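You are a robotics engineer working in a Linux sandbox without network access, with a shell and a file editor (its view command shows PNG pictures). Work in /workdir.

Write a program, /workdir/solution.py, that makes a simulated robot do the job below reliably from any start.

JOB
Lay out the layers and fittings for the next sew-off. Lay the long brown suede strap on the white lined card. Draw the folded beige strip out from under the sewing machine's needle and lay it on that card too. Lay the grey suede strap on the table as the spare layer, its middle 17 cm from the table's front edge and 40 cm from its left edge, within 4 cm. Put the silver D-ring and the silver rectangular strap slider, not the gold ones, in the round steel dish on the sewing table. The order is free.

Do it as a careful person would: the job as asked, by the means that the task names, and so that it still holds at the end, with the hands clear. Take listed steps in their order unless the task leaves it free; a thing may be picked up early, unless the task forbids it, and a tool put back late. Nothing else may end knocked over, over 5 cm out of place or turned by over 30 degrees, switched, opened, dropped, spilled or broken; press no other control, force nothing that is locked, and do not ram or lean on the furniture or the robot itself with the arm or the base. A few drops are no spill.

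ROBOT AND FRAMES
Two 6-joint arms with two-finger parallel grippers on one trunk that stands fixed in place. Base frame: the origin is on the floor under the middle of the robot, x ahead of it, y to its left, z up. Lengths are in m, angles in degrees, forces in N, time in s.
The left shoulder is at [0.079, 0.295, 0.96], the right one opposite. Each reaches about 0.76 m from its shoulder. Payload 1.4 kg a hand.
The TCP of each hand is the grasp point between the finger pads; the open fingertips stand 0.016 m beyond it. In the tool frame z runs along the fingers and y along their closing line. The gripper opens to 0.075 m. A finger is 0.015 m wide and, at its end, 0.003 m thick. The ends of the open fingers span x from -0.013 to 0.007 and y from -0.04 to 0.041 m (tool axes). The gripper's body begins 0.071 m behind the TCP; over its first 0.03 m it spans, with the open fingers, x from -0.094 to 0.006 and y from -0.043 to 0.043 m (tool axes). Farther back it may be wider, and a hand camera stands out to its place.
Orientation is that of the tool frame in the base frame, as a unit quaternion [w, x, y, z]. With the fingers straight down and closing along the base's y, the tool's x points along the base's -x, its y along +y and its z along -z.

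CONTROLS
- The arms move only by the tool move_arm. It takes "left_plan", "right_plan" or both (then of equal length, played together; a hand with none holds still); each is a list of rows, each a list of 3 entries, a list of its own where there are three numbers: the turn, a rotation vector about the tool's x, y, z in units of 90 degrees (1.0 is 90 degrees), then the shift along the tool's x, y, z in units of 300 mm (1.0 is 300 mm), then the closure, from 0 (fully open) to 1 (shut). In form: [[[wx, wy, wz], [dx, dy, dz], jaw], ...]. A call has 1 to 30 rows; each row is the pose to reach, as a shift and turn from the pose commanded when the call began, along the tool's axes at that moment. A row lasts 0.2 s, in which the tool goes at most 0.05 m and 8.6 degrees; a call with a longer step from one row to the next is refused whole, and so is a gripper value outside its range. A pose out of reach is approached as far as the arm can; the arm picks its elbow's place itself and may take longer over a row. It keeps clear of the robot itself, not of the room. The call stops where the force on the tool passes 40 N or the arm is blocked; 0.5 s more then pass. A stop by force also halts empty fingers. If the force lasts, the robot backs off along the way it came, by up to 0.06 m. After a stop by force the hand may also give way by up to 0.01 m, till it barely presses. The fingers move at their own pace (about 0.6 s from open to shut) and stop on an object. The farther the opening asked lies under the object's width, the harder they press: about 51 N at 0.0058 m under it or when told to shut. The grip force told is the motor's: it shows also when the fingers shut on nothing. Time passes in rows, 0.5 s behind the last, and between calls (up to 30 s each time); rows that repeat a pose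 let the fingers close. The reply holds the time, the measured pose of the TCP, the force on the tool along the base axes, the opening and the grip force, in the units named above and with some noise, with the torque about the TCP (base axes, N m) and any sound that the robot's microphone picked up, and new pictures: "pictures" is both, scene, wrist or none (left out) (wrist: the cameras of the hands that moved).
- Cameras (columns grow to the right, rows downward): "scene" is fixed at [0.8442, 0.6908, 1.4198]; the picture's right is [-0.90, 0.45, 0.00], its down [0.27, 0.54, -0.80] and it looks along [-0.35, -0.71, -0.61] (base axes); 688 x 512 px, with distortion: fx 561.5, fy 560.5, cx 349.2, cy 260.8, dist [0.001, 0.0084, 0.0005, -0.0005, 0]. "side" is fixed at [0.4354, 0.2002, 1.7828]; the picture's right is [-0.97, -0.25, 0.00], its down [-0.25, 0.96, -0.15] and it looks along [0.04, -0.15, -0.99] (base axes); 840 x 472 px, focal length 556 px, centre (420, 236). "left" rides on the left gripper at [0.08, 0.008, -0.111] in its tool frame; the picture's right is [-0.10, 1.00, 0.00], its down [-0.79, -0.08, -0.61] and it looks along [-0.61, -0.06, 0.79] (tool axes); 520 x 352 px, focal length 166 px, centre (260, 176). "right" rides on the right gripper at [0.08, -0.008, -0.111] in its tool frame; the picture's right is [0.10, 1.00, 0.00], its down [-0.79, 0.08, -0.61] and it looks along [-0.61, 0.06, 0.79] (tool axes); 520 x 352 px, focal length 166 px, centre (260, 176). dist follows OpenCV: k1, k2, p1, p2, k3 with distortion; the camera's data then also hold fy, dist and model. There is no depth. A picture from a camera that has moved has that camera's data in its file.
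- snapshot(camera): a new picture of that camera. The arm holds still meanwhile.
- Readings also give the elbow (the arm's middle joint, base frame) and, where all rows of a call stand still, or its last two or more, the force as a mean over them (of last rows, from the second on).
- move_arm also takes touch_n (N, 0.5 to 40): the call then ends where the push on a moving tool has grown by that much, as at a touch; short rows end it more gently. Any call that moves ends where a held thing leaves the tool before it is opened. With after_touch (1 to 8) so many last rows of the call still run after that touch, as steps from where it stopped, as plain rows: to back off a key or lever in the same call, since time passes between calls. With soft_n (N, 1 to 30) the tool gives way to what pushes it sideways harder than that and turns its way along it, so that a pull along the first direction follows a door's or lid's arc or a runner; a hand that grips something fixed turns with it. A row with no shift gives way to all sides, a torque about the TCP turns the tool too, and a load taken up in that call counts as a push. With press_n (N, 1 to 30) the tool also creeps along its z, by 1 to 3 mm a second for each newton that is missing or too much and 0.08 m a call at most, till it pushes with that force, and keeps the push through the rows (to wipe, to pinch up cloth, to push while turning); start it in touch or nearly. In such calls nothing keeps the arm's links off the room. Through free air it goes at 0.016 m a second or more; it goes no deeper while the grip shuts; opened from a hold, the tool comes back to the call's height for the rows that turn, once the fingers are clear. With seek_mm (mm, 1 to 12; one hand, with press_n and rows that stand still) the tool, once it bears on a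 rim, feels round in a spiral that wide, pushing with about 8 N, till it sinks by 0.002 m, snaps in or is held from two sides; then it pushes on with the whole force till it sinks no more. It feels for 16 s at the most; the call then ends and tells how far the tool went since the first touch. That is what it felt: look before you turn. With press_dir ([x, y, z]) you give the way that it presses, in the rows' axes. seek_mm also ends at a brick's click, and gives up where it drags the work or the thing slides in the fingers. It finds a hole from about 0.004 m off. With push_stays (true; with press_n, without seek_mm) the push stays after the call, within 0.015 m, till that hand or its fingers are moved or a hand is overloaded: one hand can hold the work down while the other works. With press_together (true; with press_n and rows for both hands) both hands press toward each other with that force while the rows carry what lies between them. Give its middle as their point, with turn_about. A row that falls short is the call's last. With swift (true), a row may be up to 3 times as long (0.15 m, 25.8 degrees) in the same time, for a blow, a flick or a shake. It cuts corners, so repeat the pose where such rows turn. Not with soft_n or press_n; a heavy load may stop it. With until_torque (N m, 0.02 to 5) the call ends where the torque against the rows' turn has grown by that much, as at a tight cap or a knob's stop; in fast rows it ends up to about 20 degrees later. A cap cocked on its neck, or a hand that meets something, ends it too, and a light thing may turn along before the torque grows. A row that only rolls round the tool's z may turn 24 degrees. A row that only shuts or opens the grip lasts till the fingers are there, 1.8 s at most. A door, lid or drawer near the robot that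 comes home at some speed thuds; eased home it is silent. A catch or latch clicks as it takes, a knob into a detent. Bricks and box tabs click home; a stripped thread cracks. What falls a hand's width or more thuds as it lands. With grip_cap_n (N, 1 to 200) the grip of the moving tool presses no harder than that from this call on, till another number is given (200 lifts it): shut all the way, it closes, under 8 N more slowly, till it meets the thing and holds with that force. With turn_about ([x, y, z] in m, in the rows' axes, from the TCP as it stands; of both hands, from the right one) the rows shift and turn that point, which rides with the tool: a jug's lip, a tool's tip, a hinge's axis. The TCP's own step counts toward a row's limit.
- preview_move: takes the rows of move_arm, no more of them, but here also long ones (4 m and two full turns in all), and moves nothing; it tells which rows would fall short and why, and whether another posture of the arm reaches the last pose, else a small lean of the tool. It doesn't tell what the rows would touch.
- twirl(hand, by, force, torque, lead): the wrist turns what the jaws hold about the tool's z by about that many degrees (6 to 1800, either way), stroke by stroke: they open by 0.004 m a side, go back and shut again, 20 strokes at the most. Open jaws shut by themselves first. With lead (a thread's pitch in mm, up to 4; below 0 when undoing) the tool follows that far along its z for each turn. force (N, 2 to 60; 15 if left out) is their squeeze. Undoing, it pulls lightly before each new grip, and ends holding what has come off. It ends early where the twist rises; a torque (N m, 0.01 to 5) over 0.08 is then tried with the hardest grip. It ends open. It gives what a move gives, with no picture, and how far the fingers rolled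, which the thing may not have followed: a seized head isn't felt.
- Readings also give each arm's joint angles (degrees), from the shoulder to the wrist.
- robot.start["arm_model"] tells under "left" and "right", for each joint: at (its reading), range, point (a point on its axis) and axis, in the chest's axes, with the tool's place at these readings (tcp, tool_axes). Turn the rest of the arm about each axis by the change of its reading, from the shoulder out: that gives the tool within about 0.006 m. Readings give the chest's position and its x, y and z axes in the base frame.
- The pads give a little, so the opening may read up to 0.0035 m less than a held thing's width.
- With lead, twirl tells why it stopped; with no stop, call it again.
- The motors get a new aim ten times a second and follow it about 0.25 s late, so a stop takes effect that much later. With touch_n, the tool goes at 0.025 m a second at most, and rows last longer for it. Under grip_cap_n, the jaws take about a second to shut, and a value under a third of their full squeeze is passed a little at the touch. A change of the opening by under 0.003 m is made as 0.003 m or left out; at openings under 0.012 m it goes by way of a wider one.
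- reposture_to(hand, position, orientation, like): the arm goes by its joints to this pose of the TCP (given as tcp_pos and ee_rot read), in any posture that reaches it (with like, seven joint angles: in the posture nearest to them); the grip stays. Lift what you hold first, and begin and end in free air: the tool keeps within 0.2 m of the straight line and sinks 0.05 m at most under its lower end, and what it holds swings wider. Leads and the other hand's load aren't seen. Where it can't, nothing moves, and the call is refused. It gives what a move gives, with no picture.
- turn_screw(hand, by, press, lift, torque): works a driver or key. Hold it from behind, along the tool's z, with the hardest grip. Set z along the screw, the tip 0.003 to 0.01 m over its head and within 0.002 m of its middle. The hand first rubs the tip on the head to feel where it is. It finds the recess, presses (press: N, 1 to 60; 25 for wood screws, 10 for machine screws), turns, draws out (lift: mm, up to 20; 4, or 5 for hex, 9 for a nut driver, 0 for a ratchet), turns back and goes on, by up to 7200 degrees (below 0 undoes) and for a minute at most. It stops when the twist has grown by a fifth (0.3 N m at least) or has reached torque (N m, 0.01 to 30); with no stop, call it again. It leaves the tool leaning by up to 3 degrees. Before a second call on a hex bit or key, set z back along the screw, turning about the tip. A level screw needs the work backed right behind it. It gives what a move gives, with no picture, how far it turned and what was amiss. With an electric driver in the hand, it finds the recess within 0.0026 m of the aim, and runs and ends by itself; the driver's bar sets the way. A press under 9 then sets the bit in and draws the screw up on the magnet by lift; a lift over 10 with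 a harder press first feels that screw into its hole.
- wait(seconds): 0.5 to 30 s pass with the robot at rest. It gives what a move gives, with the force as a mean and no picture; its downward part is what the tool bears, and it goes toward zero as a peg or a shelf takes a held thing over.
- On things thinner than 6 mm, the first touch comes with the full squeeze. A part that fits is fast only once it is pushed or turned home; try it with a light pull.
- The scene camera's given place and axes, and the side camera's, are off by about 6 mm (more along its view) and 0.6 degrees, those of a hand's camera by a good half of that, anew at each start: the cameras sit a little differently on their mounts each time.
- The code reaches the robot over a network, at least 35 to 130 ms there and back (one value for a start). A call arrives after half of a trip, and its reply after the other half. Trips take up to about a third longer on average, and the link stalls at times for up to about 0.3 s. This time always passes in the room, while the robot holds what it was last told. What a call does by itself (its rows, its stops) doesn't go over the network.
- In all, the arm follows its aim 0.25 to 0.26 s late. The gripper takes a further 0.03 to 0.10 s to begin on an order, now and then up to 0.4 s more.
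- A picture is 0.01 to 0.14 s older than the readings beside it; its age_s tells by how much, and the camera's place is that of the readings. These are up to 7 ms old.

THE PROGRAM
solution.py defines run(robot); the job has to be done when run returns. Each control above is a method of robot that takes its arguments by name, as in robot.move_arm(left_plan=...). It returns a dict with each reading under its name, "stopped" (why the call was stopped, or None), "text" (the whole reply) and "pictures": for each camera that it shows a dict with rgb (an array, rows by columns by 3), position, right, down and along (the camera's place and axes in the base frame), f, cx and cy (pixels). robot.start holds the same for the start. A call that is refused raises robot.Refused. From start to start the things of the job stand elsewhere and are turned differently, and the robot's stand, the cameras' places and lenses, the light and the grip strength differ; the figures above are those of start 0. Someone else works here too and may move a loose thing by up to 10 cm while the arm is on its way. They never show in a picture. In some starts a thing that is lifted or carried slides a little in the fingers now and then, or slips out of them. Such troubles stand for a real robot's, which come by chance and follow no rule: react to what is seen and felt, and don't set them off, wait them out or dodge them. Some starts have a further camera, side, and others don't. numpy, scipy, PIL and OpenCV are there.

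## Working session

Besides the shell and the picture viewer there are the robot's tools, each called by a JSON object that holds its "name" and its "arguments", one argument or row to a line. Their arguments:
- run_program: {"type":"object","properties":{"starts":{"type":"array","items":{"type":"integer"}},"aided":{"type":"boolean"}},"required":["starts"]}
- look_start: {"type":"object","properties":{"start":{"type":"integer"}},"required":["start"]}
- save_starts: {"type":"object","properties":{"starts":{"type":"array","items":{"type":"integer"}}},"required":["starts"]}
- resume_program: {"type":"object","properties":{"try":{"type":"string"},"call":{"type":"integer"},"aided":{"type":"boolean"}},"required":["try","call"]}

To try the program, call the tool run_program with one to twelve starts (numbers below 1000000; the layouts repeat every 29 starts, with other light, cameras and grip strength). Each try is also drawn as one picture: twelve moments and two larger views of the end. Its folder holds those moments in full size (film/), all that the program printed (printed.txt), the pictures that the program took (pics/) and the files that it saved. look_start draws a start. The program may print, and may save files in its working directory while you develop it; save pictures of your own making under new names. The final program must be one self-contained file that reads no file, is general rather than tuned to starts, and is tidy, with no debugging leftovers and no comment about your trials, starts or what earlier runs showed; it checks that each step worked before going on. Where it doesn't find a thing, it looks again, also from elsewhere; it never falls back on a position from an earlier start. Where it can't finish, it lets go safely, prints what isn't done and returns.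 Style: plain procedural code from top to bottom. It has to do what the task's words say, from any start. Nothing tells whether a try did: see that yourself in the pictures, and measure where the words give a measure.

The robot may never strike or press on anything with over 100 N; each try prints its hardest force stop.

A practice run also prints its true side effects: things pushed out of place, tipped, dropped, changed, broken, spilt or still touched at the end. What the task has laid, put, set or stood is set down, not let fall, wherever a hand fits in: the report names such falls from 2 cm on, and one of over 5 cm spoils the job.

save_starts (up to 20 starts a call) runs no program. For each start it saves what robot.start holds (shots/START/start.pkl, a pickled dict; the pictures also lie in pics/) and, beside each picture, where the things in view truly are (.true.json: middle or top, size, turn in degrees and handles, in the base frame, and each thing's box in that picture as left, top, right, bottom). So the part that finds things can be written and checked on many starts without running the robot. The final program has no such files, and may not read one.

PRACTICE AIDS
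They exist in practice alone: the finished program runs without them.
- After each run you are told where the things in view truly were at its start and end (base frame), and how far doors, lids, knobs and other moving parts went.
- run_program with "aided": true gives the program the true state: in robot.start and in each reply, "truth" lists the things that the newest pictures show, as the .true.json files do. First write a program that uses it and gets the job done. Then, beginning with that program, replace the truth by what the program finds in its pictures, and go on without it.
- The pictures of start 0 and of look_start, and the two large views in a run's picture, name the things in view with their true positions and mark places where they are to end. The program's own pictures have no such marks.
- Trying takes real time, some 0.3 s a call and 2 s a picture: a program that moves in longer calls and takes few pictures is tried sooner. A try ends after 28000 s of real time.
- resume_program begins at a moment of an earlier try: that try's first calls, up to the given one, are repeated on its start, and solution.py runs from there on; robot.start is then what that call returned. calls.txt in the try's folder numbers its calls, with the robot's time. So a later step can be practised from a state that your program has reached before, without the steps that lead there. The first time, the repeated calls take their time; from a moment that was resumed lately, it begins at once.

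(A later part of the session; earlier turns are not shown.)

```bash
cd /workdir/dev && wc -l p*.py devwrap.py && cat build.sh && cat p1_base.py
```

```text
  194 p1_base.py
  333 p2_see.py
  142 p3_cal.py
  239 p4_move.py
  128 p5_plan.py
  397 p6_job.py
   18 perr.py
   11 pics.py
   29 press.py
   34 devwrap.py
 1525 total
#!/bin/bash
cd /workdir/dev
cat p1_base.py p2_see.py p3_cal.py p4_move.py p5_plan.py p6_job.py "$@" devwrap.py > ../solution.py
python3 -m py_compile ../solution.py
"""Lay out the suede layers and the silver fittings on the sewing table.

The hand cameras first survey the table, which also shows how far each hand truly is from its
readings. Each thing is then looked at from close by, pinched, carried low, set down and checked.
Lengths are in m and angles in radians; a "place" is (x, y, yaw) in the base frame.
"""
import cv2
import numpy as np
from scipy.spatial import KDTree
from scipy.spatial.transform import Rotation, Slerp

DEG = np.pi / 180
UP = np.array([0.0, 0.0, 1.0])
HANDS = ("left", "right")

# The table and the things on it. Table axes start at its front left corner, x going back, y left.
TABLE_Z = 0.76
TABLE_SIZE = (0.85, 1.52)
SPARE_SPOT = (0.17, -0.40)
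BED_Z = TABLE_Z + 0.061
DISH_RADIUS, DISH_HEIGHT, DISH_FLOOR = 0.075, 0.042, 0.014
CARD, BROWN, GREY, STRIP = "card", "brown strap", "grey strap", "beige strip"
RING, SLIDER, DISH, TABLE = "D-ring", "strap slider", "dish", "table"
FITTINGS = (RING, SLIDER)
DESTINATION = {RING: DISH, SLIDER: DISH, BROWN: CARD, GREY: TABLE, STRIP: CARD}
COVERS = {CARD: (BROWN, STRIP), BROWN: (STRIP,)}
SIZE = {CARD: (0.127, 0.076), BROWN: (0.150, 0.045), GREY: (0.150, 0.045), STRIP: (0.126, 0.038),
        RING: (0.031, 0.025), SLIDER: (0.036, 0.031), DISH: (0.150, 0.150)}
RING_WAIST = (0, -0.003)  # where the D-ring is widest
TOP = {CARD: 0.001, BROWN: 0.002, GREY: 0.002, STRIP: 0.014, RING: 0.002, SLIDER: 0.002, DISH: DISH_HEIGHT, TABLE: 0}

# The sewing machine's bed, head, tension dial and pillar, as boxes (low and high corner) in the axes of
# the strip's near end: x runs along the strip to the needle, z is the height above the floor.
MACHINE = "machine"
MACHINE_BOXES = np.array([[[-0.027, -0.295, 0.76], [0.17, 0.085, BED_Z]], [[0.036, -0.295, 0.875], [0.13, 0.04, 1.15]],
                          [[0.012, -0.055, 0.908], [0.05, -0.021, 0.944]], [[0.002, -0.36, 0.76], [0.13, -0.075, 1.1]]])

# The strip is taken in two steps. Held by its fold, it is slid along the bed till it is clear of the needle;
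# then it is pinched on its flat part and lifted off. Each step has the distances from the strip's end that
# will do, the best tilt and opening of the hand, and its path (how far toward the table's front, how far up).
DRAW = {"depths": np.arange(0, 0.015, 0.002), "tilt": 62 * DEG, "gap": 0.062,
        "path": ((0.035, 0.016), (0.095, 0.016), (0.070, 0.004))}
LIFT = {"depths": (0.026, 0.030, 0.034), "tilt": 44 * DEG, "gap": 0.075, "path": ((0.02, 0.025), (0.085, 0.031))}

# Brightness, blueness and redness, as logarithms of the ratio to the table top's.
COLOUR = {CARD: (0.10, 0.30, -0.07), BROWN: (-0.78, -0.41, 0.33), GREY: (-0.29, 0.09, -0.015),
          TABLE: (0.7, -0.15, 0.02)}
COLOUR_WEIGHT = np.array([0.6, 2.5, 4.0], np.float32)
SHADOW_PROOF = np.array([[0.35, -0.37, 0], [0, 2.5, 0], [0, 0, 4.0]], np.float32)

LEAST_SCORE = {CARD: 0.3, BROWN: 0.4, GREY: 0.35, STRIP: 0.35, RING: 0.6, SLIDER: 0.6, DISH: 0.55, MACHINE: 0.35}
LEAST_SCORE_IN_DISH = {"expected": 0.42, "unexpected": 0.54}

# Each hand's survey: a spot's distance from the front edge and from the arm's foot toward the other arm,
# the camera's distance from it, and the hand's heading toward the other arm and its tilt, in degrees.
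SURVEY = [(0.10, -0.15, 0.34, -20, 0), (0.12, 0.0, 0.23, 50, 0), (0.10, 0.14, 0.22, -45, 0), (0.12, 0.30, 0.32, 20, 0),
          (0.30, 0.22, 0.36, 10, 20)]

# The shelf that carries the arms (middle, half size), and the hand in tool axes.
SHELF = np.array([[0.028, 0.0, 0.83], [0.128, 0.43, 0.032]])
CAMERA = np.array([0.08, 0.0, -0.111])
TIP_CORNERS = np.array([[0.0055, -0.0395, 0.016], [0.0055, 0.0395, 0.016]])
TIP = np.array([0.0, 0.0, 0.016])
WRIST = np.array([-0.044, 0.0, -0.183])
FULL_GAP, EMPTY_GAP = 0.075, 0.0003
FULL_SQUEEZE, FOLD_SQUEEZE = 200, 6  # in N; the strip's fold is held without crushing it, or it may catch on a finger
TILTS = np.arange(-25, 46, 5) * DEG
PARKED = np.radians([-35, 8, 88, 78, 90, 0])
STEADY_BEND = 35 * DEG  # with a straighter elbow the arm sways and misjudges forces
JOINTS = [0, 1, 3, 4, 5, 6]
FINGER_BALLS = np.array([[-0.003, 0.003, 0.008, 0.009], [-0.007, 0.008, -0.012, 0.015], [-0.015, 0.012, -0.035, 0.021],
                         [-0.005, 0.02, -0.057, 0.018], [-0.042, 0.02, -0.058, 0.02], [-0.08, 0.02, -0.058, 0.018]])
HAND_BALLS = np.array([[-0.015, 0.022, -0.083, 0.026], [-0.073, 0.022, -0.083, 0.026], [-0.044, 0.005, -0.125, 0.034],
                       [0.03, 0.005, -0.125, 0.022], [0.082, 0.012, -0.122, 0.022]])


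# ---------------------------------------------------------------- geometry

def turn(vector):
    return Rotation.from_rotvec(vector).as_matrix()


def turn_vector(matrix):
    return Rotation.from_matrix(matrix).as_rotvec()


def wrap(angle, period=2 * np.pi):
    return (angle + period / 2) % period - period / 2


def axes_of(place):
    return np.array([[np.cos(place[2]), np.sin(place[2])], [-np.sin(place[2]), np.cos(place[2])]])


def to_local(place, xy):
    return (np.asarray(xy)[..., :2] - place[:2]) @ axes_of(place).T


def to_base(place, xy):
    return np.asarray(xy) @ axes_of(place) + place[:2]


def at_height(xy, z):
    xy = np.asarray(xy)[..., :2]
    return np.concatenate([xy, np.broadcast_to(z, xy.shape[:-1])[..., None]], -1)


def box_distance(local, half):
    """Signed distance of points from a box that is centred on the origin."""
    over = np.abs(local) - half
    return np.linalg.norm(np.maximum(over, 0), axis=-1) + np.minimum(over.max(-1), 0)


def inside_table(table, xy):
    """How far points lie inside the table's outline."""
    half = np.array(TABLE_SIZE) / 2
    return -box_distance(to_local(table, xy) - half * [1, -1], half)


def footprint_distance(world, name, xy):
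    """Signed distance of points from a thing's outline."""
    local = to_local(world[name], xy)
    return np.linalg.norm(local, axis=-1) - DISH_RADIUS if name == DISH else box_distance(local, np.array(SIZE[name]) / 2)


# ---------------------------------------------------------------- the arms' kinematics

def read_arm(start, hand):
    """The arm's model in the base frame, with its errors still unknown."""
    model, chest = start["arm_model"][hand], np.array(start["chest position"])
    axes = np.array(model["axis"])[JOINTS]
    return {"at": np.radians(model["at"])[JOINTS], "range": np.radians(model["range"])[JOINTS],
            "point": np.array(model["point"])[JOINTS] + chest,
            "axis": axes / np.linalg.norm(axes, axis=1, keepdims=True),
            "tcp": model["tcp"] + chest, "tool": turn(turn_vector(np.transpose(model["tool_axes"]))),
            "joint error": np.zeros(6), "shift": np.zeros(3), "mount error": np.zeros(3)}


def forward(arm, joints, true=True):
    """TCP, tool axes, joint places and joint axes at rows of joint readings: truly, or as read."""
    change = np.atleast_2d(joints) - arm["at"] + true * arm["joint error"]
    rotation = np.tile(np.eye(3), (len(change), 1, 1))
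    shift = np.tile(true * arm["shift"], (len(change), 1))
    points, axes = [], []
    for j in range(6):
        points.append(rotation @ arm["point"][j] + shift)
        axes.append(rotation @ arm["axis"][j])
        rotation = rotation @ turn(change[:, j, None] * arm["axis"][j])
        shift = points[-1] - rotation @ arm["point"][j]
    return rotation @ arm["tcp"] + shift, rotation @ arm["tool"], np.stack(points, 1), np.stack(axes, 1)


def inverse(arm, tips, tools, joints=None, bend=0.0):
    """Joint readings that truly bring the fingertips to these poses, and whether each is reached.

    Where a joint comes to its end, or the elbow to this least bend, the hand's direction gives way before its place does.
    """
    tools = np.reshape(tools, (-1, 3, 3))
    if joints is None:
        wrists = tips + tools @ WRIST - arm["point"][0]
        joints = np.tile(np.radians([0, 40, 75, 45, 90, 0]), (len(tools), 1))
        joints[:, 0] = np.arctan2(wrists[:, 1], wrists[:, 0]) * arm["axis"][0, 2]
    low, high = arm["range"].T + np.radians([[3, 3, 16, 4, 8, 4], [-3, -3, -12, -4, -8, -4]])
    low[2] = max(low[2], bend)
    for _ in range(25):
        tcp, tool, points, axes = forward(arm, joints)
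        reached = tcp + tool @ TIP
        miss = np.c_[tips - reached, 0.05 * turn_vector(tools @ tool.transpose(0, 2, 1))]
        jacobian = np.concatenate([np.cross(axes, reached[:, None] - points), 0.05 * axes], 2)
        for _ in range(2):
            step = np.linalg.solve(jacobian @ jacobian.transpose(0, 2, 1) + 1e-4 * np.eye(6), jacobian @ miss[..., None])[..., 0]
            jacobian[(joints <= low) & (step < 0) | (joints >= high) & (step > 0)] = 0
        joints = np.clip(joints + step / np.maximum(1, 2 * np.abs(step).max(1, keepdims=True)), low, high)
    return joints, np.linalg.norm(miss, axis=1) < 0.0004


def hand_axes(heading, tilt, lean=0.0):
    """Tool axes: fingers down and closing across the heading, then tilted ahead and leant sideways."""
    angles = np.stack(np.broadcast_arrays(heading, lean, -np.asarray(tilt)), -1)
    return Rotation.from_euler("ZXY", angles).as_matrix() @ np.diag([-1.0, 1.0, -1.0])


def body_spheres(arm, joints, gap=FULL_GAP, load=()):
    """Centres and radii of balls that cover the load, hand, forearm and upper arm at rows of joint readings."""
    tcp, tool, points, axes = forward(arm, joints)
    half = np.vstack([FINGER_BALLS + [0, gap / 2, 0, 0], HAND_BALLS])
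    balls = np.vstack([*load, half, half * [1, -1, 1, 1]])
    hand = tcp[:, None] + balls[:, :3] @ tool.transpose(0, 2, 1)
    wrist = points[:, 4, None] + axes[:, 4, None] * arm["axis"][0, 2] * np.array([[0.03], [-0.02]])
    share = np.linspace(0, 1, 6)[:, None]
    links = [points[:, j, None] * share + points[:, j + 1, None] * (1 - share) for j in (2, 1)]
    return np.concatenate([hand, wrist, *links], 1), np.concatenate([balls[:, 3], [0.04] * 2, [0.045] * 12])
```

```bash
cd /workdir/dev && cat p4_move.py p5_plan.py
```

```text
# ---------------------------------------------------------------- planning poses and paths

def room_around(world, centres, radii):
    """The least distance of each pose's balls from the table, the shelf, the dish and the machine."""
    eased = centres + 0.015 * UP * (radii < 0.016)[:, None]
    distances = [np.maximum(eased[..., 2] - TABLE_Z, -inside_table(world[TABLE], centres)),
                 box_distance(centres - SHELF[0], SHELF[1])]
    if DISH in world:
        radius = np.linalg.norm(centres[..., :2] - world[DISH][:2], axis=-1)
        distances.append(np.hypot(radius - DISH_RADIUS + 0.002, np.maximum(centres[..., 2] - TABLE_Z - DISH_HEIGHT, 0)))
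    if MACHINE in world:
        local = at_height(to_local(world[MACHINE], centres), 0)
        for (low, high), heights in zip(MACHINE_BOXES, (eased, centres, centres, centres)):
            distances.append(box_distance(local + heights * UP - (low + high) / 2, (high - low) / 2))
    else:
        distances.append(np.maximum(0.3 - to_local(world[TABLE], centres)[..., 0], centres[..., 2] - 1.15))
    return (np.min(distances, 0) - radii).min(-1)


def pose_costs(world, hand, tips, tools, gap=FULL_GAP, margin=0.013):
    """How awkward each pose is: near the joints' limits or near something; infinite if it can't be taken."""
    arm = world["arms"][hand]
    joints, reached = inverse(arm, tips, tools)
    centres, radii = body_spheres(arm, joints, gap)
    own = np.linalg.norm(centres[:, :-14, None] - centres[:, None, -6:], axis=-1) - radii[:-14, None] - radii[-6:]
    room = np.minimum(room_around(world, centres, radii), own.min((1, 2)))
    slack = np.minimum(joints - arm["range"][:, 0], arm["range"][:, 1] - joints) - np.radians([0, 0, 15, 0, 10, 0])
    costs = np.maximum(1 - slack / np.radians([15, 15, 22, 15, 15, 15]), 0).sum(1)
    costs += 12 * np.maximum(STEADY_BEND - joints[:, 2], 0)
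    costs += 100 * np.maximum(margin - room, 0) + 200 * np.maximum(0.003 - room, 0)
    return np.where(reached & (room > -0.001), costs, np.inf)


def grid_of(*values):
    return [axis.ravel() for axis in np.meshgrid(*values, indexing="ij")]


def plan_look(world, hand, spot, distance, heading, tilt):
    """Cost and pose for seeing a spot ahead of the fingertips and past the shelf, as near to this heading and tilt as can be."""
    swings, tilts = grid_of(np.arange(-120, 121, 15) * DEG, np.arange(-20, 51, 10) * DEG)
    tools = hand_axes(heading + swings, tilts)
    sights = tools @ (distance * np.array([-0.29, 0, 0.957]))
    tips = spot - sights - tools @ (CAMERA - TIP)
    passing = spot + sights * (SHELF[:, 2].sum() - spot[2]) / sights[:, 2:]
    costs = pose_costs(world, hand, tips, tools, margin=0.035) + np.abs(swings) + 2 * np.abs(tilts - tilt)
    costs += 40 * np.maximum(0.07 - box_distance(passing - SHELF[0], SHELF[1]), 0)
    best = costs.argmin()
    return costs[best], tips[best], tools[best]


def plan_path(world, hand, goal, height):
    """Rows of joints on the way to the goal: straight and at this height, but bent up and back round what is in the way."""
    arm, start, share = world["arms"][hand], joints_of(world, hand), np.linspace(0, 1, 41)[:, None]
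    joints = start + share * (goal - start)
    tcps, tools = forward(arm, joints)[:2]
    swept, foot = tcps + tools @ TIP, arm["point"][0, :2]
    tips = swept[0] + share * (swept[-1] - swept[0])
    radius = np.linalg.norm(tips[:, :2] - foot, axis=1, keepdims=True)
    tips[:, :2] = foot + (tips[:, :2] - foot) * np.maximum(1, min(radius[0, 0], radius[-1, 0], 0.33) / radius)
    tips[:, 2] = np.maximum(tips[:, 2], TABLE_Z + height)
    centres, radii = body_spheres(arm, joints, gap_of(world, hand), world["load"])
    margin = np.minimum(0.016, np.min(room_around(world, centres[[0, -1]], radii) - 0.001 + 0.1 * np.c_[share, 1 - share], 1))
    amounts, detours = np.arange(0, 0.2, 0.005), []
    for way in (UP, np.append(-axes_of(world[TABLE])[0], 0.7)):
        clear = room_around(world, centres + (tips - swept)[:, None] + amounts[:, None, None, None] * way, radii) > margin
        needed = (amounts[clear.argmax(0)] - np.maximum(np.linalg.norm(tips[:, None] - tips, axis=-1) - 0.015, 0)).max(1)
        if clear.any(0).all():
            detours.append(needed[:, None] * way)
    if not detours:
        raise RuntimeError("there is no clear path for the %s hand" % hand)
    detour = min(detours, key=lambda shifts: np.abs(shifts * [2, 2, 1]).max())
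    say("  detour", detour[np.abs(detour).sum(1).argmax()].round(3)) if np.abs(detour).max() > 0.04 else 0
    return np.vstack([start, inverse(arm, tips + detour, tools, joints, min(start[2], goal[2], STEADY_BEND))[0], goal])


# ---------------------------------------------------------------- moving

def tip_pose(arm, joints):
    """Where the fingertips truly are at these joint readings, and the tool's axes."""
    (tcp,), (tool,) = forward(arm, joints)[:2]
    return tcp + tool @ TIP, tool


def pose_of(world, hand):
    return tip_pose(world["arms"][hand], joints_of(world, hand))


def send(world, hand, rows, **options):
    """Play rows on one hand; tells whether it got through all of them. If not, its command becomes the pose it comes to rest in."""
    robot = world["robot"]
    reading = world["reading"] = robot.move_arm(**{hand + "_plan": rows}, **options)
    if not reading["stopped"] and "out of reach" not in reading["text"]:
        return True
    say("SHORT", [line for line in reading["text"].split("\n") if "out of reach" in line])
    wait(world, 2.0)
    rest, world["command"][hand] = world["reading"], joints_of(world, hand)
    world["reading"] = robot.reposture_to(hand=hand, position=rest[hand + "_tcp_pos"], orientation=rest[hand + "_ee_rot"],
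                                          like=rest[hand + "_joint angles"])
    if reading["stopped"]:
        raise RuntimeError("the %s hand was stopped (%s)" % (hand, reading["stopped"]))
    return False


def follow(world, hand, path, step):
    """Lead the arm's command through rows of joint readings, easing in and out; tells whether it got through.

    A row goes one step at most, and less where the elbow is nearly straight.
    """
    path = np.vstack([world["command"][hand], path])
    tcps, tools = forward(world["arms"][hand], path, False)[:2]
    turns = np.linalg.norm(turn_vector(tools[1:] @ tools[:-1].transpose(0, 2, 1)), axis=1)
    bends = np.abs(np.diff(np.log(np.maximum(path[:, 2] / DEG - 10, 5))))
    lengths = np.max([np.linalg.norm(np.diff(tcps, axis=0), axis=1) / step, turns / min(8 * DEG, 6 * step), bends / 0.12], 0)
    progress = np.append(0, np.cumsum(lengths + 1e-6))
    stops = np.linspace(0, progress[-1], int(np.ceil(progress[-1] / 19)) + 1)
    for first, last in zip(stops, stops[1:]):
        phases = np.linspace(0, np.pi, int(np.ceil((last - first) * np.pi / 2)) + 1)
        marks = np.minimum(first + (last - first) * (1 - np.cos(phases)) / 2, last)
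        places = np.transpose([np.interp(marks, progress, column) for column in tcps.T])
        axes = Slerp(progress, Rotation.from_matrix(tools))(marks).as_matrix()
        spins, shifts = turn_vector(axes[0].T @ axes[1:]) / (90 * DEG), (places[1:] - places[0]) @ axes[0] / 0.3
        if not send(world, hand, [[spin, shift, world["jaw"][hand]] for spin, shift in zip(spins.tolist(), shifts.tolist())]):
            return False
    world["command"][hand] = path[-1]
    return True


def joints_for(world, hand, tip, tool):
    (joints,), _ = inverse(world["arms"][hand], tip, tool)
    if np.linalg.norm(tip_pose(world["arms"][hand], joints)[0] - tip) > 0.01:
        raise RuntimeError("the %s hand can't reach its pose" % hand)
    return joints


def slide(world, hand, tip, tool, step=0.015):
    """Command a straight move to a pose, which ends any pressing."""
    follow(world, hand, joints_for(world, hand, tip, tool), step)


def nudge(world, hand, tip, tool):
    """Add to the command what the soft joints fall short of a pose by, as far as their ranges allow."""
    arm, command = world["arms"][hand], world["command"][hand]
    (now, axes), (aim, aim_axes) = pose_of(world, hand), tip_pose(arm, command)
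    joints, _ = inverse(arm, aim + tip - now, tool @ axes.T @ aim_axes, command[None], min(command[2], STEADY_BEND))
    follow(world, hand, joints, 0.015)


def settle(world, hand, tip, tool, within):
    for _ in range(4):
        now, axes = pose_of(world, hand)
        if np.linalg.norm(tip - now) < within and np.linalg.norm(turn_vector(tool @ axes.T)) < 8 * within:
            return
        nudge(world, hand, tip, tool)
    if np.linalg.norm(tip - pose_of(world, hand)[0]) > within + 0.01:
        raise RuntimeError("the %s hand doesn't get to its pose" % hand)


def go_to(world, hand, joints, height, step):
    if not any(follow(world, hand, plan_path(world, hand, joints, height), step) for _ in range(3)):
        raise RuntimeError("the %s arm doesn't get through" % hand)


def travel(world, hand, tip, tool, height=0.06, within=0.02):
    """Go to a pose by a clear path, with the other arm out of the way."""
    other, joints = HANDS[hand == "left"], joints_for(world, hand, tip, tool)
    if not world["parked"][other]:
        park(world, other)
    world["parked"][hand] = False
    go_to(world, hand, joints, height, 0.025 if world["load"] else 0.045)
    settle(world, hand, *tip_pose(world["arms"][hand], joints), within)


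def park(world, hand):
    """Fold the arm away to its own side, well above the table."""
    go_to(world, hand, PARKED, 0.06, 0.048)
    world["parked"][hand] = True


def park_both(world):
    for hand in HANDS:
        if not world["parked"][hand]:
            attempt(park, world, hand)


def set_gap(world, hand, gap, squeeze=FULL_SQUEEZE):
    """Open or shut the fingers."""
    jaw = float(np.clip(1 - gap / FULL_GAP, 0, 1))
    if jaw != world["jaw"][hand]:
        world["jaw"][hand] = jaw
        send(world, hand, [[[0, 0, 0], [0, 0, 0], jaw]] * 2, grip_cap_n=squeeze)


def gap_of(world, hand):
    return world["reading"][hand + "_finger_gap"]


def touch_down(world, hand, tip, tool, below, above):
    """Sink to a pose in small steps till the hand stops following, within so much below and above the pose."""
    stalls, height = 0, pose_of(world, hand)[0][2] - tip[2]
    for _ in range(25):
        nudge(world, hand, tip + (height - 0.005) * UP, tool)
        before, height = height, pose_of(world, hand)[0][2] - tip[2]
        lag = tip[2] + height - tip_pose(world["arms"][hand], world["command"][hand])[0][2]
        stalls = stalls + 1 if before - height < 0.0012 and lag > 0.004 else 0
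        if height < -below or lag > 0.04 or height < above and stalls >= (1 if height < 0.002 else 2):
            break
    say("touch", (pose_of(world, hand)[0] - tip).round(4), stalls, round(lag, 3))
    return height


def ease_up(world, hand, tool, rise):
    """Stop pressing, and make sure that the hand has risen this little."""
    tip = pose_of(world, hand)[0] + rise * UP
    slide(world, hand, tip, tool)
    for _ in range(4):
        if pose_of(world, hand)[0][2] < tip[2] - 0.002:
            nudge(world, hand, tip, tool)


def back_off(world, hand, distance):
    """Draw the hand back along its fingers, or straight up where the arm can't do that."""
    tip, tool = pose_of(world, hand)
    for away in (tip - distance * tool[:, 2], tip + distance * UP, tip + distance / 3 * UP):
        if np.isfinite(pose_costs(world, hand, away[None], tool[None], gap_of(world, hand))[0]):
            slide(world, hand, away, tool)
            return settle(world, hand, away, tool, 0.02)


def wait(world, seconds):
    world["reading"] = world["robot"].wait(seconds=seconds)


def take_picture(world, camera):
    """A new picture; a hand is first given time to stop swinging."""
    if camera in HANDS:
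        wait(world, 1.0)
    return develop(world, camera, world["robot"].snapshot(camera=camera)["pictures"][camera])


# ---------------------------------------------------------------- choosing how to pinch and where to lay

def things_besides(world, name):
    return [other for other in SIZE if other != name and other in world]


def free_room(world, name, middles, yaw):
    """How far a thing would lie from other things and from the table's edge, with its middle at each spot."""
    grid = np.stack(np.meshgrid(np.linspace(-0.5, 0.5, 9), [-0.5, 0, 0.5]), -1).reshape(-1, 1, 2)
    points = middles + to_base(np.array([0, 0, yaw]), grid * SIZE[name])
    distances = [footprint_distance(world, other, points) for other in things_besides(world, name)]
    return np.min([inside_table(world[TABLE], points), *distances], (0, 1))


def goal_of(world, name):
    """Where a thing is to lie: its place, the height there, and how much its direction matters.

    The strip and the brown strap lie along the card, each on its own half, with their edges overlapping.
    """
    table = world[TABLE]
    if name in FITTINGS:
        place = np.append(world[DISH][:2] + (0.022 if name == RING else -0.022) * axes_of(table)[1], 0)
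        return {"place": place, "z": TABLE_Z + DISH_FLOOR, "aligned": 0}
    if name == GREY:
        shifts = np.transpose(grid_of(*[np.arange(-3, 4) * 0.006] * 2))
        middles = to_base(table, SPARE_SPOT + shifts)
        merits = np.minimum(free_room(world, GREY, middles, table[2]), 0.012) - 0.5 * np.linalg.norm(shifts, axis=1)
        return {"place": np.append(middles[merits.argmax()], table[2]), "z": TABLE_Z, "aligned": 1}
    other = to_local(world[CARD], world.get(STRIP if name == BROWN else BROWN, table))[1]
    across = -np.copysign(np.clip(0.030 - abs(other), 0.011, 0.016) if name == STRIP else 0.015, other)
    return {"place": np.append(to_base(world[CARD], (0, across)), world[CARD][2]), "z": TABLE_Z + TOP[CARD], "aligned": 4}


def choice(choices, costs):
    return {key: values[costs.argmin()] for key, values in dict(choices, cost=costs).items()}


def swings_to(world, hand, tools):
    return np.linalg.norm(turn_vector(tools @ pose_of(world, hand)[1].T), axis=1)


def pinch_choices(world, hand, name):
    """Ways to pinch a thing that lies on the table: a fitting by its sides, a layer across its width."""
    place, fitting = world[name], name in FITTINGS
    if fitting:
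        turns, skews, offsets, tilts = grid_of(np.arange(4) * 90 * DEG, np.arange(-30, 31, 15) * DEG, [0.0], TILTS)
    else:
        turns, skews, offsets, tilts = grid_of([0, np.pi], np.arange(-15, 16, 15) * DEG, np.arange(-2, 3) * 0.02, TILTS)
    tools = hand_axes(place[2] + turns + skews, tilts)
    tips = at_height(to_base(place, np.c_[offsets, 0 * offsets] + (RING_WAIST if name == RING else 0)), TABLE_Z)
    widths = np.abs(np.c_[np.sin(turns + skews), np.cos(turns + skews)]) @ (SIZE[name] if fitting else (0.015, SIZE[name][1]))
    gaps = np.minimum(widths + 0.022, FULL_GAP)
    costs = pose_costs(world, hand, tips, tools, gaps.mean()) + 2.5 * np.abs(skews) + 20 * np.abs(offsets) + 2 * (tilts - 5 * DEG) ** 2
    costs += 0.05 * swings_to(world, hand, tools)
    swept = tips[:, :2] + (np.linspace(-0.5, 0.5, 9)[:, None] * (gaps + 0.006))[..., None] * tools[:, :2, 1]
    costs += 100 * np.maximum(0.008 - inside_table(world[TABLE], swept).min(0), 0)
    for other in things_besides(world, name):
        room = footprint_distance(world, other, swept).min(0)
        if other == DISH:
            costs[room < 0.004] = np.inf
        else:
            costs += np.clip(0.016 - room, 0, 0.02) * (60 if other == CARD else 150)
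    return {"cost": costs, "tip": tips, "tool": tools, "tilt": tilts, "gap": gaps, "offset": offsets * np.cos(turns)}


def path_of(world, step):
    """The hand's shifts from where it pinches the strip in this step."""
    return [np.append(-drawn * axes_of(world[MACHINE])[0], lifted) for drawn, lifted in step["path"]]


def bed_choices(world, hand, step):
    """Ways to pinch the strip on the machine's bed, with the hand tilted so far that it clears the machine's head."""
    skews, tilts, depths = grid_of(np.arange(-40, 41, 5) * DEG, step["tilt"] + np.arange(-10, 17, 2) * DEG, step["depths"])
    tips = at_height(to_base(world["strip end"], np.c_[depths, 0 * depths]), world["bed level"] - 0.008 * (step is LIFT))
    tools = hand_axes(world[MACHINE][2] + skews, tilts)
    shallow = depths.max() - depths + SIZE[STRIP][1] / 2 * np.abs(np.sin(skews))
    costs = 1.5 * np.abs(skews) + (100 * shallow) ** 2 + 2 * np.abs(tilts - step["tilt"])
    costs += pose_costs(world, hand, tips, tools, step["gap"])
    costs += 0.3 * sum(pose_costs(world, hand, tips + shift, tools, 0.04) for shift in path_of(world, step))
    return {"cost": costs, "tip": tips, "tool": tools, "tilt": tilts, "gap": step["gap"] + 0 * tilts, "offset": depths - SIZE[STRIP][0] / 2}


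def lay_choices(world, hand, goal, offset):
    """Ways to lay a thing that is held so far ahead of its middle."""
    turns, tilts, leans = grid_of(np.arange(0, 360, 10) * DEG, TILTS, np.array([-12, 0, 12]) * DEG)
    headings = goal["place"][2] + turns
    tools = hand_axes(headings, tilts, leans)
    tips = at_height(goal["place"][:2] + offset * np.c_[np.cos(headings), np.sin(headings)], goal["z"])
    costs = pose_costs(world, hand, tips, tools, 0.03) + 4 * np.abs(leans) + goal["aligned"] * np.abs(np.sin(turns))
    return {"cost": costs, "tip": tips, "tool": tools, "tilt": tilts, "heading": headings}


def plan_lay(world, hand, goal, pinch):
    """The best way to lay what this pinch holds, keeping it as level as it lay."""
    lays = lay_choices(world, hand, goal, pinch["offset"])
    return choice(lays, lays["cost"] + 3 * np.abs(lays["tilt"] - pinch["tilt"]) + 0.1 * swings_to(world, hand, lays["tool"]))


def plan_pinch(world, name, hands=HANDS, step=None):
    """The best hand and pinch, on the table or for a step on the machine's bed.

    One that can't go on to the thing's goal is taken only for want of another.
    """
    plans = []
    for hand in hands:
        pinches = bed_choices(world, hand, step) if step else pinch_choices(world, hand, name)
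        lays = lay_choices(world, hand, goal_of(world, name), -0.02 if step else 0.0)
        tipped = (step is not DRAW) * np.abs(lays["tilt"] - pinches["tilt"][:, None])
        plans.append(dict(choice(pinches, pinches["cost"] + np.minimum((lays["cost"] + 3 * tipped).min(1), 8)), hand=hand))
    pinch = min(plans, key=lambda plan: plan["cost"] + 0.2 * world["parked"][plan["hand"]])
    say("pinch", name, pinch["hand"], "cost %.1f tilt %d offset %.3f" % (pinch["cost"], pinch["tilt"] / DEG, pinch["offset"]))
    if not np.isfinite(pinch["cost"]):
        raise RuntimeError("no hand can get at the %s" % name)
    return pinch


def plan_stopover(world, hand, name, pinch):
    """A way to lay a held thing on a free spot of the table, as near to both arms as can be."""
    middles = to_base(world[TABLE], np.transpose(grid_of(np.arange(0.06, 0.21, 0.02), np.arange(-1.3, -0.1, 0.03))))
    middles = middles[free_room(world, name, middles, world[TABLE][2]) > 0.025]
    far = np.max([np.linalg.norm(middles - arm["point"][0, :2], axis=1) for arm in world["arms"].values()], 0)
    for middle in middles[far.argsort()[::3]]:
        lay = plan_lay(world, hand, {"place": np.append(middle, world[TABLE][2]), "z": TABLE_Z, "aligned": 4}, pinch)
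        if lay["cost"] < 3:
            return lay
    raise RuntimeError("there is no free spot for the %s" % name)
```

```bash
cd /workdir/dev && cat p6_job.py devwrap.py
```

```text
# ---------------------------------------------------------------- keeping track of the things

def find(world, picture, name, near=None):
    """The thing's place and score in this picture, or None if it doesn't show clearly."""
    if name in FITTINGS:
        found = find_fittings(world, picture, near).get(name)
    else:
        found = find_dish(world, picture, near) if name == DISH else find_sheet(world, picture, name, near)
    say("  find", picture["name"], name, found and (found["place"].round(3), round(found["score"], 2))) if near is not None else 0
    return found if found and found["score"] > LEAST_SCORE[name] else None


def update(world, picture, name, near=None):
    """Note where a thing shows near a spot or its last place; tells whether it showed."""
    near = world.get(name) if near is None else near
    found = picture and near is not None and find(world, picture, name, near)
    if found:
        world[name] = found["place"]
    return bool(found)


def glance(world, name, cameras):
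    """Look whether a thing is still where it was, with these cameras till one shows it; tells whether one did."""
    return any(update(world, take_picture(world, camera), name) for camera in cameras)


def is_near(world, name, spot, distance):
    return name in world and footprint_distance(world, name, spot) < distance


def shows_in_dish(world, picture, name):
    """Whether this picture shows the fitting in the dish; notes its place if so."""
    least = LEAST_SCORE_IN_DISH["expected" if is_in_place(world, name) else "unexpected"]
    found = update(world, picture, DISH) and find_in_dish(world, picture, name)
    say("  in dish", name, found and (found["place"].round(3), round(found["score"], 2)))
    if found and found["score"] > least:
        world[name] = found["place"]
        return True
    return False


def look_at(world, spot, distance, heading, tilt=0.0, hands=HANDS):
    """A picture of a spot by the hand that gets there best, or None if none does."""
    plans = {hand: plan_look(world, hand, spot, distance, world[TABLE][2] + heading * DEG, tilt * DEG) for hand in hands}
    hand = min(plans, key=lambda key: plans[key][0] + 0.7 * world["parked"][key])
    cost, tip, tool = plans[hand]
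    if not np.isfinite(cost) or not attempt(travel, world, hand, tip, tool):
        return None
    set_gap(world, hand, FULL_GAP)
    return take_picture(world, hand)


def fixed_views(world):
    """Pictures of the fixed cameras, each taken when it is asked for, with the arms out of the way."""
    park_both(world)
    for camera in world["camera errors"]:
        yield take_picture(world, camera)


def views_of(world, spot, small=False, tilt=0):
    """Pictures of a spot, each taken when it is asked for: by the fixed cameras if they will do, then from three sides."""
    if not small:
        yield from fixed_views(world)
    for heading in (0, 50, -50):
        picture = look_at(world, spot, 0.22 if small else 0.28, heading, tilt)
        if picture:
            yield picture


def sight(world, picture, name, near):
    """Whether a picture shows the thing near this spot, on the table or in the dish; notes its place if so."""
    if name in FITTINGS and is_near(world, DISH, near, 0.05) and shows_in_dish(world, picture, name):
        return True
    found = update(world, picture, name, near)
    if found and name in FITTINGS and is_near(world, DISH, world[name], -0.015):
        del world[DISH]  # there is bare table where the dish was
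    return found


def search(world, name):
    """Look for a thing all along the table's front; forget it if it isn't there."""
    spots = to_base(world[TABLE], [(0.17, -along) for along in np.arange(0.1, 1.4, 0.17)])
    last = world.pop(name, world[TABLE])
    for count, spot in enumerate(sorted(spots, key=lambda spot: np.linalg.norm(spot - last[:2]))):
        picture = look_at(world, at_height(spot, TABLE_Z), 0.22 if name in FITTINGS else 0.28, (0, 50, -50)[count % 3])
        if sight(world, picture, name, spot):
            return
    raise RuntimeError("the %s can't be found" % name)


def note_strip_end(world, pictures):
    """Note where these pictures show the strip's end on the machine; its first place also tells where the machine stands.

    A fixed camera may be dazzled or have the machine in its way, so each is also left out in turn.
    """
    finds = [find_strip_end(world, [picture for picture in pictures if picture["name"] != camera])
             for camera in (None, *world["camera errors"])]
    found = max(finds, key=lambda find: find["score"])
    say("strip end", found["place"], found["score"], to_local(world[TABLE], found["place"]))
    if found["score"] > LEAST_SCORE[MACHINE]:
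        world["strip end"] = found["place"]
        world.setdefault(MACHINE, found["place"])


def look_for_strip_end(world):
    """Look at the machine from several sides, or for it along the table, till the strip's end shows."""
    spots = [world[MACHINE][:2]] if MACHINE in world else to_base(world[TABLE], [(0.35, -0.75), (0.35, -0.5), (0.35, -1.0)])
    for spot in spots:
        if "strip end" not in world:
            note_strip_end(world, list(views_of(world, at_height(spot, BED_Z), tilt=20)))


def survey(world):
    """Find the table, look over its front half with both hands, calibrate, and find the things."""
    shots = world["reading"]["pictures"]
    for names in (["scene"], shots, shots):
        pictures = [develop(world, name, shots[name]) for name in names]
        world[TABLE] = find_table(world, pictures)
    note_best(world, DISH, [find(world, picture, DISH) for picture in pictures if picture["name"] not in HANDS], 0.05)
    for hand, inward in zip(HANDS, (-1, 1)):
        foot = to_local(world[TABLE], world["arms"][hand]["point"][0])
        for back, across, distance, heading, tilt in SURVEY:
            spot = at_height(to_base(world[TABLE], (back, foot[1] + inward * across)), TABLE_Z)
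            pictures.append(look_at(world, spot, distance, heading * inward, tilt, [hand]))
    pictures = [picture for picture in (*pictures, *fixed_views(world)) if picture]
    calibrate(world, pictures)
    for name in (DISH, RING, SLIDER):
        note_best(world, name, [find(world, picture, name) for picture in pictures], 0.015)
    for picture in pictures:  # the dish may have been moved meanwhile, so the latest sight of it counts
        update(world, picture, DISH)
    world["offcuts"] = find_offcuts(world, pictures)
    note_strip_end(world, pictures)
    say({name: world[name].round(3) for name in SIZE if name in world})


def is_in_place(world, name):
    """Whether a thing, where it was last seen, lies as the job asks."""
    if name not in world or DESTINATION[name] not in world:
        return False
    local = to_local(world[DESTINATION[name]], world[name])
    if name == GREY:
        return np.linalg.norm(local - SPARE_SPOT) < 0.03
    return np.linalg.norm(local / (DISH_RADIUS - 0.015 if name in FITTINGS else (0.042, 0.034))) < 1


def inspect(world, names):
    """See where these things, which lay together when last seen, are now.

    Unless they show in their places, more views are taken, and the place in the midst of all is believed.
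    """
    places = {name: [] for name in names if name in world}
    if not places:
        return
    for picture in views_of(world, at_height(world[list(places)[0]], TABLE_Z), names[0] in FITTINGS):
        for name, seen in places.items():
            if sight(world, picture, name, world[name]):
                seen.insert(0, world[name])
                world[name] = min(seen, key=lambda place: np.linalg.norm((seen - place)[:, :2], axis=1).sum())
        if all(seen and (name == CARD or is_in_place(world, name)) for name, seen in places.items()):
            return
    for name, seen in places.items():
        if not seen and name != CARD:
            attempt(search, world, name)


# ---------------------------------------------------------------- moving the things

def grip(world, name, pinch, leeway=0.009, squeeze=FULL_SQUEEZE):
    """Come down round the thing, shut the fingers and check that they hold it.

    Suede that buckles downward lifts the soft arm, and then hangs that far below the fingertips.
    """
    hand = pinch["hand"]
    slide(world, hand, pinch["tip"] + 0.014 * UP, pinch["tool"], 0.012)
    height = np.clip(pose_of(world, hand)[0][2] - pinch["tip"][2], 0.007, 0.014)
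    settle(world, hand, pinch["tip"] + height * UP, pinch["tool"], 0.004)
    height = touch_down(world, hand, pinch["tip"], pinch["tool"], leeway, 0.008)
    if height > 0.01:
        raise RuntimeError("the fingers met something beside the %s" % name)
    if name not in (BROWN, GREY):  # fingertips that press hard skid as they shut
        slide(world, hand, pose_of(world, hand)[0] - 0.006 * UP, pinch["tool"])
    set_gap(world, hand, 0, squeeze)
    say("gap", gap_of(world, hand), world["reading"][hand + "_finger_force"], (pose_of(world, hand)[0] - pinch["tip"]).round(4))
    if gap_of(world, hand) <= (0.015 if name in FITTINGS else 0.003 if squeeze == FOLD_SQUEEZE else EMPTY_GAP):
        raise RuntimeError("the fingers missed the %s" % name)
    ahead = np.append(pinch["tool"][[1, 0], 1] * [1, -1], 0) @ pinch["tool"]
    radius = 0.006 if name in FITTINGS else 0.015
    spread = np.linspace(-1, 1, 7) * (SIZE[name][0] / 2 - radius) - pinch["offset"]
    world["load"] = [np.append(TIP + along * ahead + radius * UP @ pinch["tool"], radius) for along in spread]
    world["pinch"] = dict(pinch, hang=max(pose_of(world, hand)[0][2] - pinch["tip"][2] - height, 0))


def holds(world, hand):
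    return world["jaw"][hand] == 1 and gap_of(world, hand) > EMPTY_GAP


def pick_up(world, name):
    """Bring a hand over the thing and look, till it lies where the pinch is planned; pinch and lift it."""
    for _ in range(5):
        pinch, planned = plan_pinch(world, name), world[name]
        hand = pinch["hand"]
        travel(world, hand, pinch["tip"] + 0.055 * UP, pinch["tool"], within=0.008)
        set_gap(world, hand, FULL_GAP)
        picture = take_picture(world, hand)
        if is_near(world, DISH, planned, 0.13) and not update(world, picture, DISH):
            glance(world, DISH, world["camera errors"])
        for other in FITTINGS:
            if other != name and is_near(world, other, planned, 0.08) and not is_in_place(world, other):
                update(world, picture, other)
        if not update(world, picture, name):
            inspect(world, [name])
        if name not in world or is_in_place(world, name):
            return
        if np.linalg.norm(world[name][:2] - planned[:2]) < 0.015:
            pinch = plan_pinch(world, name, [hand])
            travel(world, hand, pinch["tip"] + 0.04 * UP, pinch["tool"], 0.04)
            set_gap(world, hand, pinch["gap"])
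            grip(world, name, pinch)
            return slide(world, hand, pinch["tip"] + 0.028 * UP, pinch["tool"])
    raise RuntimeError("the %s doesn't stay put" % name)


def draw_out(world):
    """Slide the strip by its fold out from under the needle, and let go of it there, on the machine's bed."""
    pinch, end = plan_pinch(world, STRIP, step=DRAW), world["strip end"]
    hand, tip, tool = pinch["hand"], pinch["tip"], pinch["tool"]
    travel(world, hand, tip + path_of(world, DRAW)[1], tool, 0.08, 0.006)
    set_gap(world, hand, pinch["gap"])
    del world["strip end"]
    grip(world, STRIP, pinch, squeeze=FOLD_SQUEEZE)
    tip = pose_of(world, hand)[0]
    world["bed level"] = np.clip(tip[2], BED_Z, BED_Z + 0.013)
    drawn = to_local(world[MACHINE], end)[0] * np.append(axes_of(world[MACHINE])[0], 0)
    for shift in path_of(world, DRAW):
        slide(world, hand, tip - drawn + shift, tool, 0.008)
        DEV.get("tell", lambda w: 0)(world)
    settle(world, hand, tip - drawn + shift, tool, 0.003)
    if not holds(world, hand):
        raise RuntimeError("the %s slipped out of the fingers" % STRIP)
    say("drawn", gap_of(world, hand), (pose_of(world, hand)[0] - tip).round(4))
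    world["strip end"], world["load"] = end + np.append((pose_of(world, hand)[0] - tip)[:2], 0), []
    set_gap(world, hand, pinch["gap"])
    DEV.get("tell", lambda w: 0)(world)
    ease_up(world, hand, tool, 0.01)


def lift_off(world):
    """Pinch the drawn strip on its flat part and lift it off the machine's bed."""
    pinch = plan_pinch(world, STRIP, [hand for hand in HANDS if not world["parked"][hand]] or HANDS, LIFT)
    hand, tip, tool = pinch["hand"], pinch["tip"], pinch["tool"]
    travel(world, hand, tip + path_of(world, LIFT)[0], tool, 0.08)
    set_gap(world, hand, pinch["gap"])
    del world["strip end"]
    DEV.get("tell", lambda w: 0)(world)
    grip(world, STRIP, pinch, leeway=0)
    world["pinch"]["hang"] = np.clip(pose_of(world, hand)[0][2] - world["bed level"] + 0.01, 0, world["pinch"]["hang"])
    for shift in path_of(world, LIFT):
        DEV.get("tell", lambda w: 0)(world)
        slide(world, hand, tip + shift, tool, 0.01)


def hover(world, name, lay):
    """Carry the held thing, low, to just above where it is to be laid."""
    height = 0.045 if name in FITTINGS else 0.03 + world["pinch"]["hang"]
    travel(world, world["pinch"]["hand"], lay["tip"] + height * UP, lay["tool"], min(height, 0.04), 0.008)


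def carry(world, name):
    """Carry the held thing to its goal, or to a free spot if it can't be laid there now; gives the way to lay it."""
    pinch, destination, fixed = world["pinch"], DESTINATION[name], list(world["camera errors"])[::-1]
    if destination != TABLE:
        glance(world, destination, fixed)
    for _ in range(4):
        goal = goal_of(world, name)
        lay = plan_lay(world, pinch["hand"], goal, pinch)
        say("lay cost %.1f tilt %d heading %d" % (lay["cost"], lay["tilt"] / DEG, lay["heading"] / DEG))
        if not np.isfinite(lay["cost"]):
            break
        hover(world, name, lay)
        shown = destination == TABLE or glance(world, destination, [pinch["hand"], *fixed])
        if destination == DISH and not shown:  # unlike the card, it can't be hidden by what is held
            del world[DISH]
            break
        if np.linalg.norm(goal_of(world, name)["place"][:2] - goal["place"][:2]) < 0.006:
            return lay
    return carry_aside(world, name)


def carry_aside(world, name):
    lay = plan_stopover(world, world["pinch"]["hand"], name, world["pinch"])
    hover(world, name, lay)
    return lay


def set_down(world, name, lay):
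    """Lower the held thing till it rests, and let go with the fingertips just clear, so that they drag nothing along."""
    hand, hang = world["pinch"]["hand"], world["pinch"]["hang"]
    touch_down(world, hand, lay["tip"] + hang * UP, lay["tool"], 0.005, 0.014)
    ease_up(world, hand, lay["tool"], 0.003 if name in FITTINGS else max(0.003, (0.011 if name == STRIP else 0.007) - hang) + 0.03 * abs(lay["tool"][2, 1]))
    if not holds(world, hand):
        raise RuntimeError("the %s slipped out of the fingers" % name)
    say("release", gap_of(world, hand), (pose_of(world, hand)[0] - lay["tip"]).round(4))
    set_gap(world, hand, gap_of(world, hand) + 0.014 if name in FITTINGS else 0.046)
    note_dropped(world, name)
    back_off(world, hand, 0.07)


def note_dropped(world, name):
    """The held thing has left the hand; note where to look for it, unless that is on the machine."""
    tip, tool = pose_of(world, world["pinch"]["hand"])
    heading = np.arctan2(-tool[0, 1], tool[1, 1])
    middle = to_base(np.append(tip[:2], heading), (-world["pinch"]["offset"], 0))
    if name != STRIP or name in world or to_local(world[MACHINE], middle)[0] < -0.04:
        world[name] = np.append(middle, heading)
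    world["load"] = []


def transfer(world, name):
    """Move one thing to its goal, unless it turns out to lie there."""
    if DESTINATION[name] not in world:
        search(world, DESTINATION[name])
    if name == STRIP and name not in world:
        look_for_strip_end(world)
    if name == STRIP and "strip end" in world:
        if to_local(world[MACHINE], world["strip end"])[0] > -0.05:
            draw_out(world)
        lift_off(world)
    else:
        if name not in world:
            search(world, name)
        if not is_in_place(world, name):
            pick_up(world, name)
    if world["load"]:
        set_down(world, name, carry(world, name))


def put_aside(world, name):
    set_down(world, name, carry_aside(world, name))


def recover(world, name):
    """After a mishap, put down what is still held, or note where it fell, and draw the hand clear."""
    hand = world["pinch"]["hand"] if world["load"] else None
    wait(world, 1.5)
    if hand and holds(world, hand):
        attempt(put_aside, world, name)
    if world["load"] and holds(world, hand):
        tip, tool = pose_of(world, hand)
        attempt(set_down, world, name, {"tip": at_height(tip, TABLE_Z), "tool": tool})
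    if world["load"]:
        note_dropped(world, name)
    for hand in HANDS:
        if not world["parked"][hand]:
            attempt(set_gap, world, hand, max(gap_of(world, hand), 0.03 if name in FITTINGS else 0.055))
            attempt(back_off, world, hand, 0.09 if name == STRIP else 0.06)


def attempt(action, world, *arguments):
    """Do a step; tells whether it went without a mishap."""
    try:
        action(world, *arguments)
    except (RuntimeError, world["robot"].Refused) as mishap:
        print("Mishap: %s." % mishap)
        return False
    return True


def lay_out(world):
    """Move each thing till it is seen in its place; then look all over once more, and mend what isn't right."""
    tries = dict.fromkeys(DESTINATION, 0)
    for _ in range(3):
        for name in DESTINATION:
            while not is_in_place(world, name) and tries[name] < 6:
                tries[name] += 1
                say("=====", name)
                if not attempt(transfer, world, name):
                    recover(world, name)
                inspect(world, [name, CARD] if DESTINATION[name] == CARD else [name])
        say("===== final")
        for names in ([STRIP, BROWN, CARD], [GREY], FITTINGS):
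            inspect(world, names)
        if all(is_in_place(world, name) for name in DESTINATION):
            return


def run(robot):
    start = robot.start
    world = {"robot": robot, "reading": start, "arms": {hand: read_arm(start, hand) for hand in HANDS},
             "camera errors": {name: np.zeros(6) for name in start["pictures"] if name not in HANDS},
             "jaw": dict.fromkeys(HANDS, 0.0), "parked": dict.fromkeys(HANDS, False), "load": [], "bed level": BED_Z + 0.005}
    world["command"] = {hand: joints_of(world, hand) for hand in HANDS}
    DEV["world"] = world
    if attempt(survey, world):
        attempt(lay_out, world)
    park_both(world)
    missing = [name for name in DESTINATION if not is_in_place(world, name)]
    print("Not done: %s." % ", ".join(missing) if missing else "All is laid out.")


# ======== development only
import pickle, time, traceback
DEV = {"log": [], "t0": time.time()}
np.set_printoptions(suppress=True, linewidth=200, precision=4)
def say(*a):
    print(len(DEV["log"]), *a, file=open("say.txt", "a"))
class _Spy:
    def __init__(self, robot):
        self._r = robot; self.start = robot.start; self.Refused = robot.Refused
        DEV["log"].append(("start", {}, robot.start, None))
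    def __getattr__(self, name):
        def call(**k):
            r = getattr(self._r, name)(**k)
            w = DEV.get("world", {})
            snap = pickle.loads(pickle.dumps({a: b for a, b in w.items() if a not in ("robot", "reading", "pictures")})) if name == "snapshot" or r.get("stopped") else None
            DEV["log"].append((name, k, r, snap))
            if r.get("stopped") and "as much as was asked" not in r["stopped"]: say("STOP", r["stopped"][:200])
            return r
        return call
_run = run
_print = print
def print(*a, **k):
    _print(*a, **k)
    if "file" not in k: say("PRINT", *a)
def run(robot):
    try:
        _run(_Spy(robot))
    except Exception:
        say(traceback.format_exc()); _print(traceback.format_exc()[-400:])
    finally:
        say("cpu", round(time.process_time()), "real", round(time.time() - DEV["t0"]))
        pickle.dump(DEV["log"], open("log.pkl", "wb"))
```

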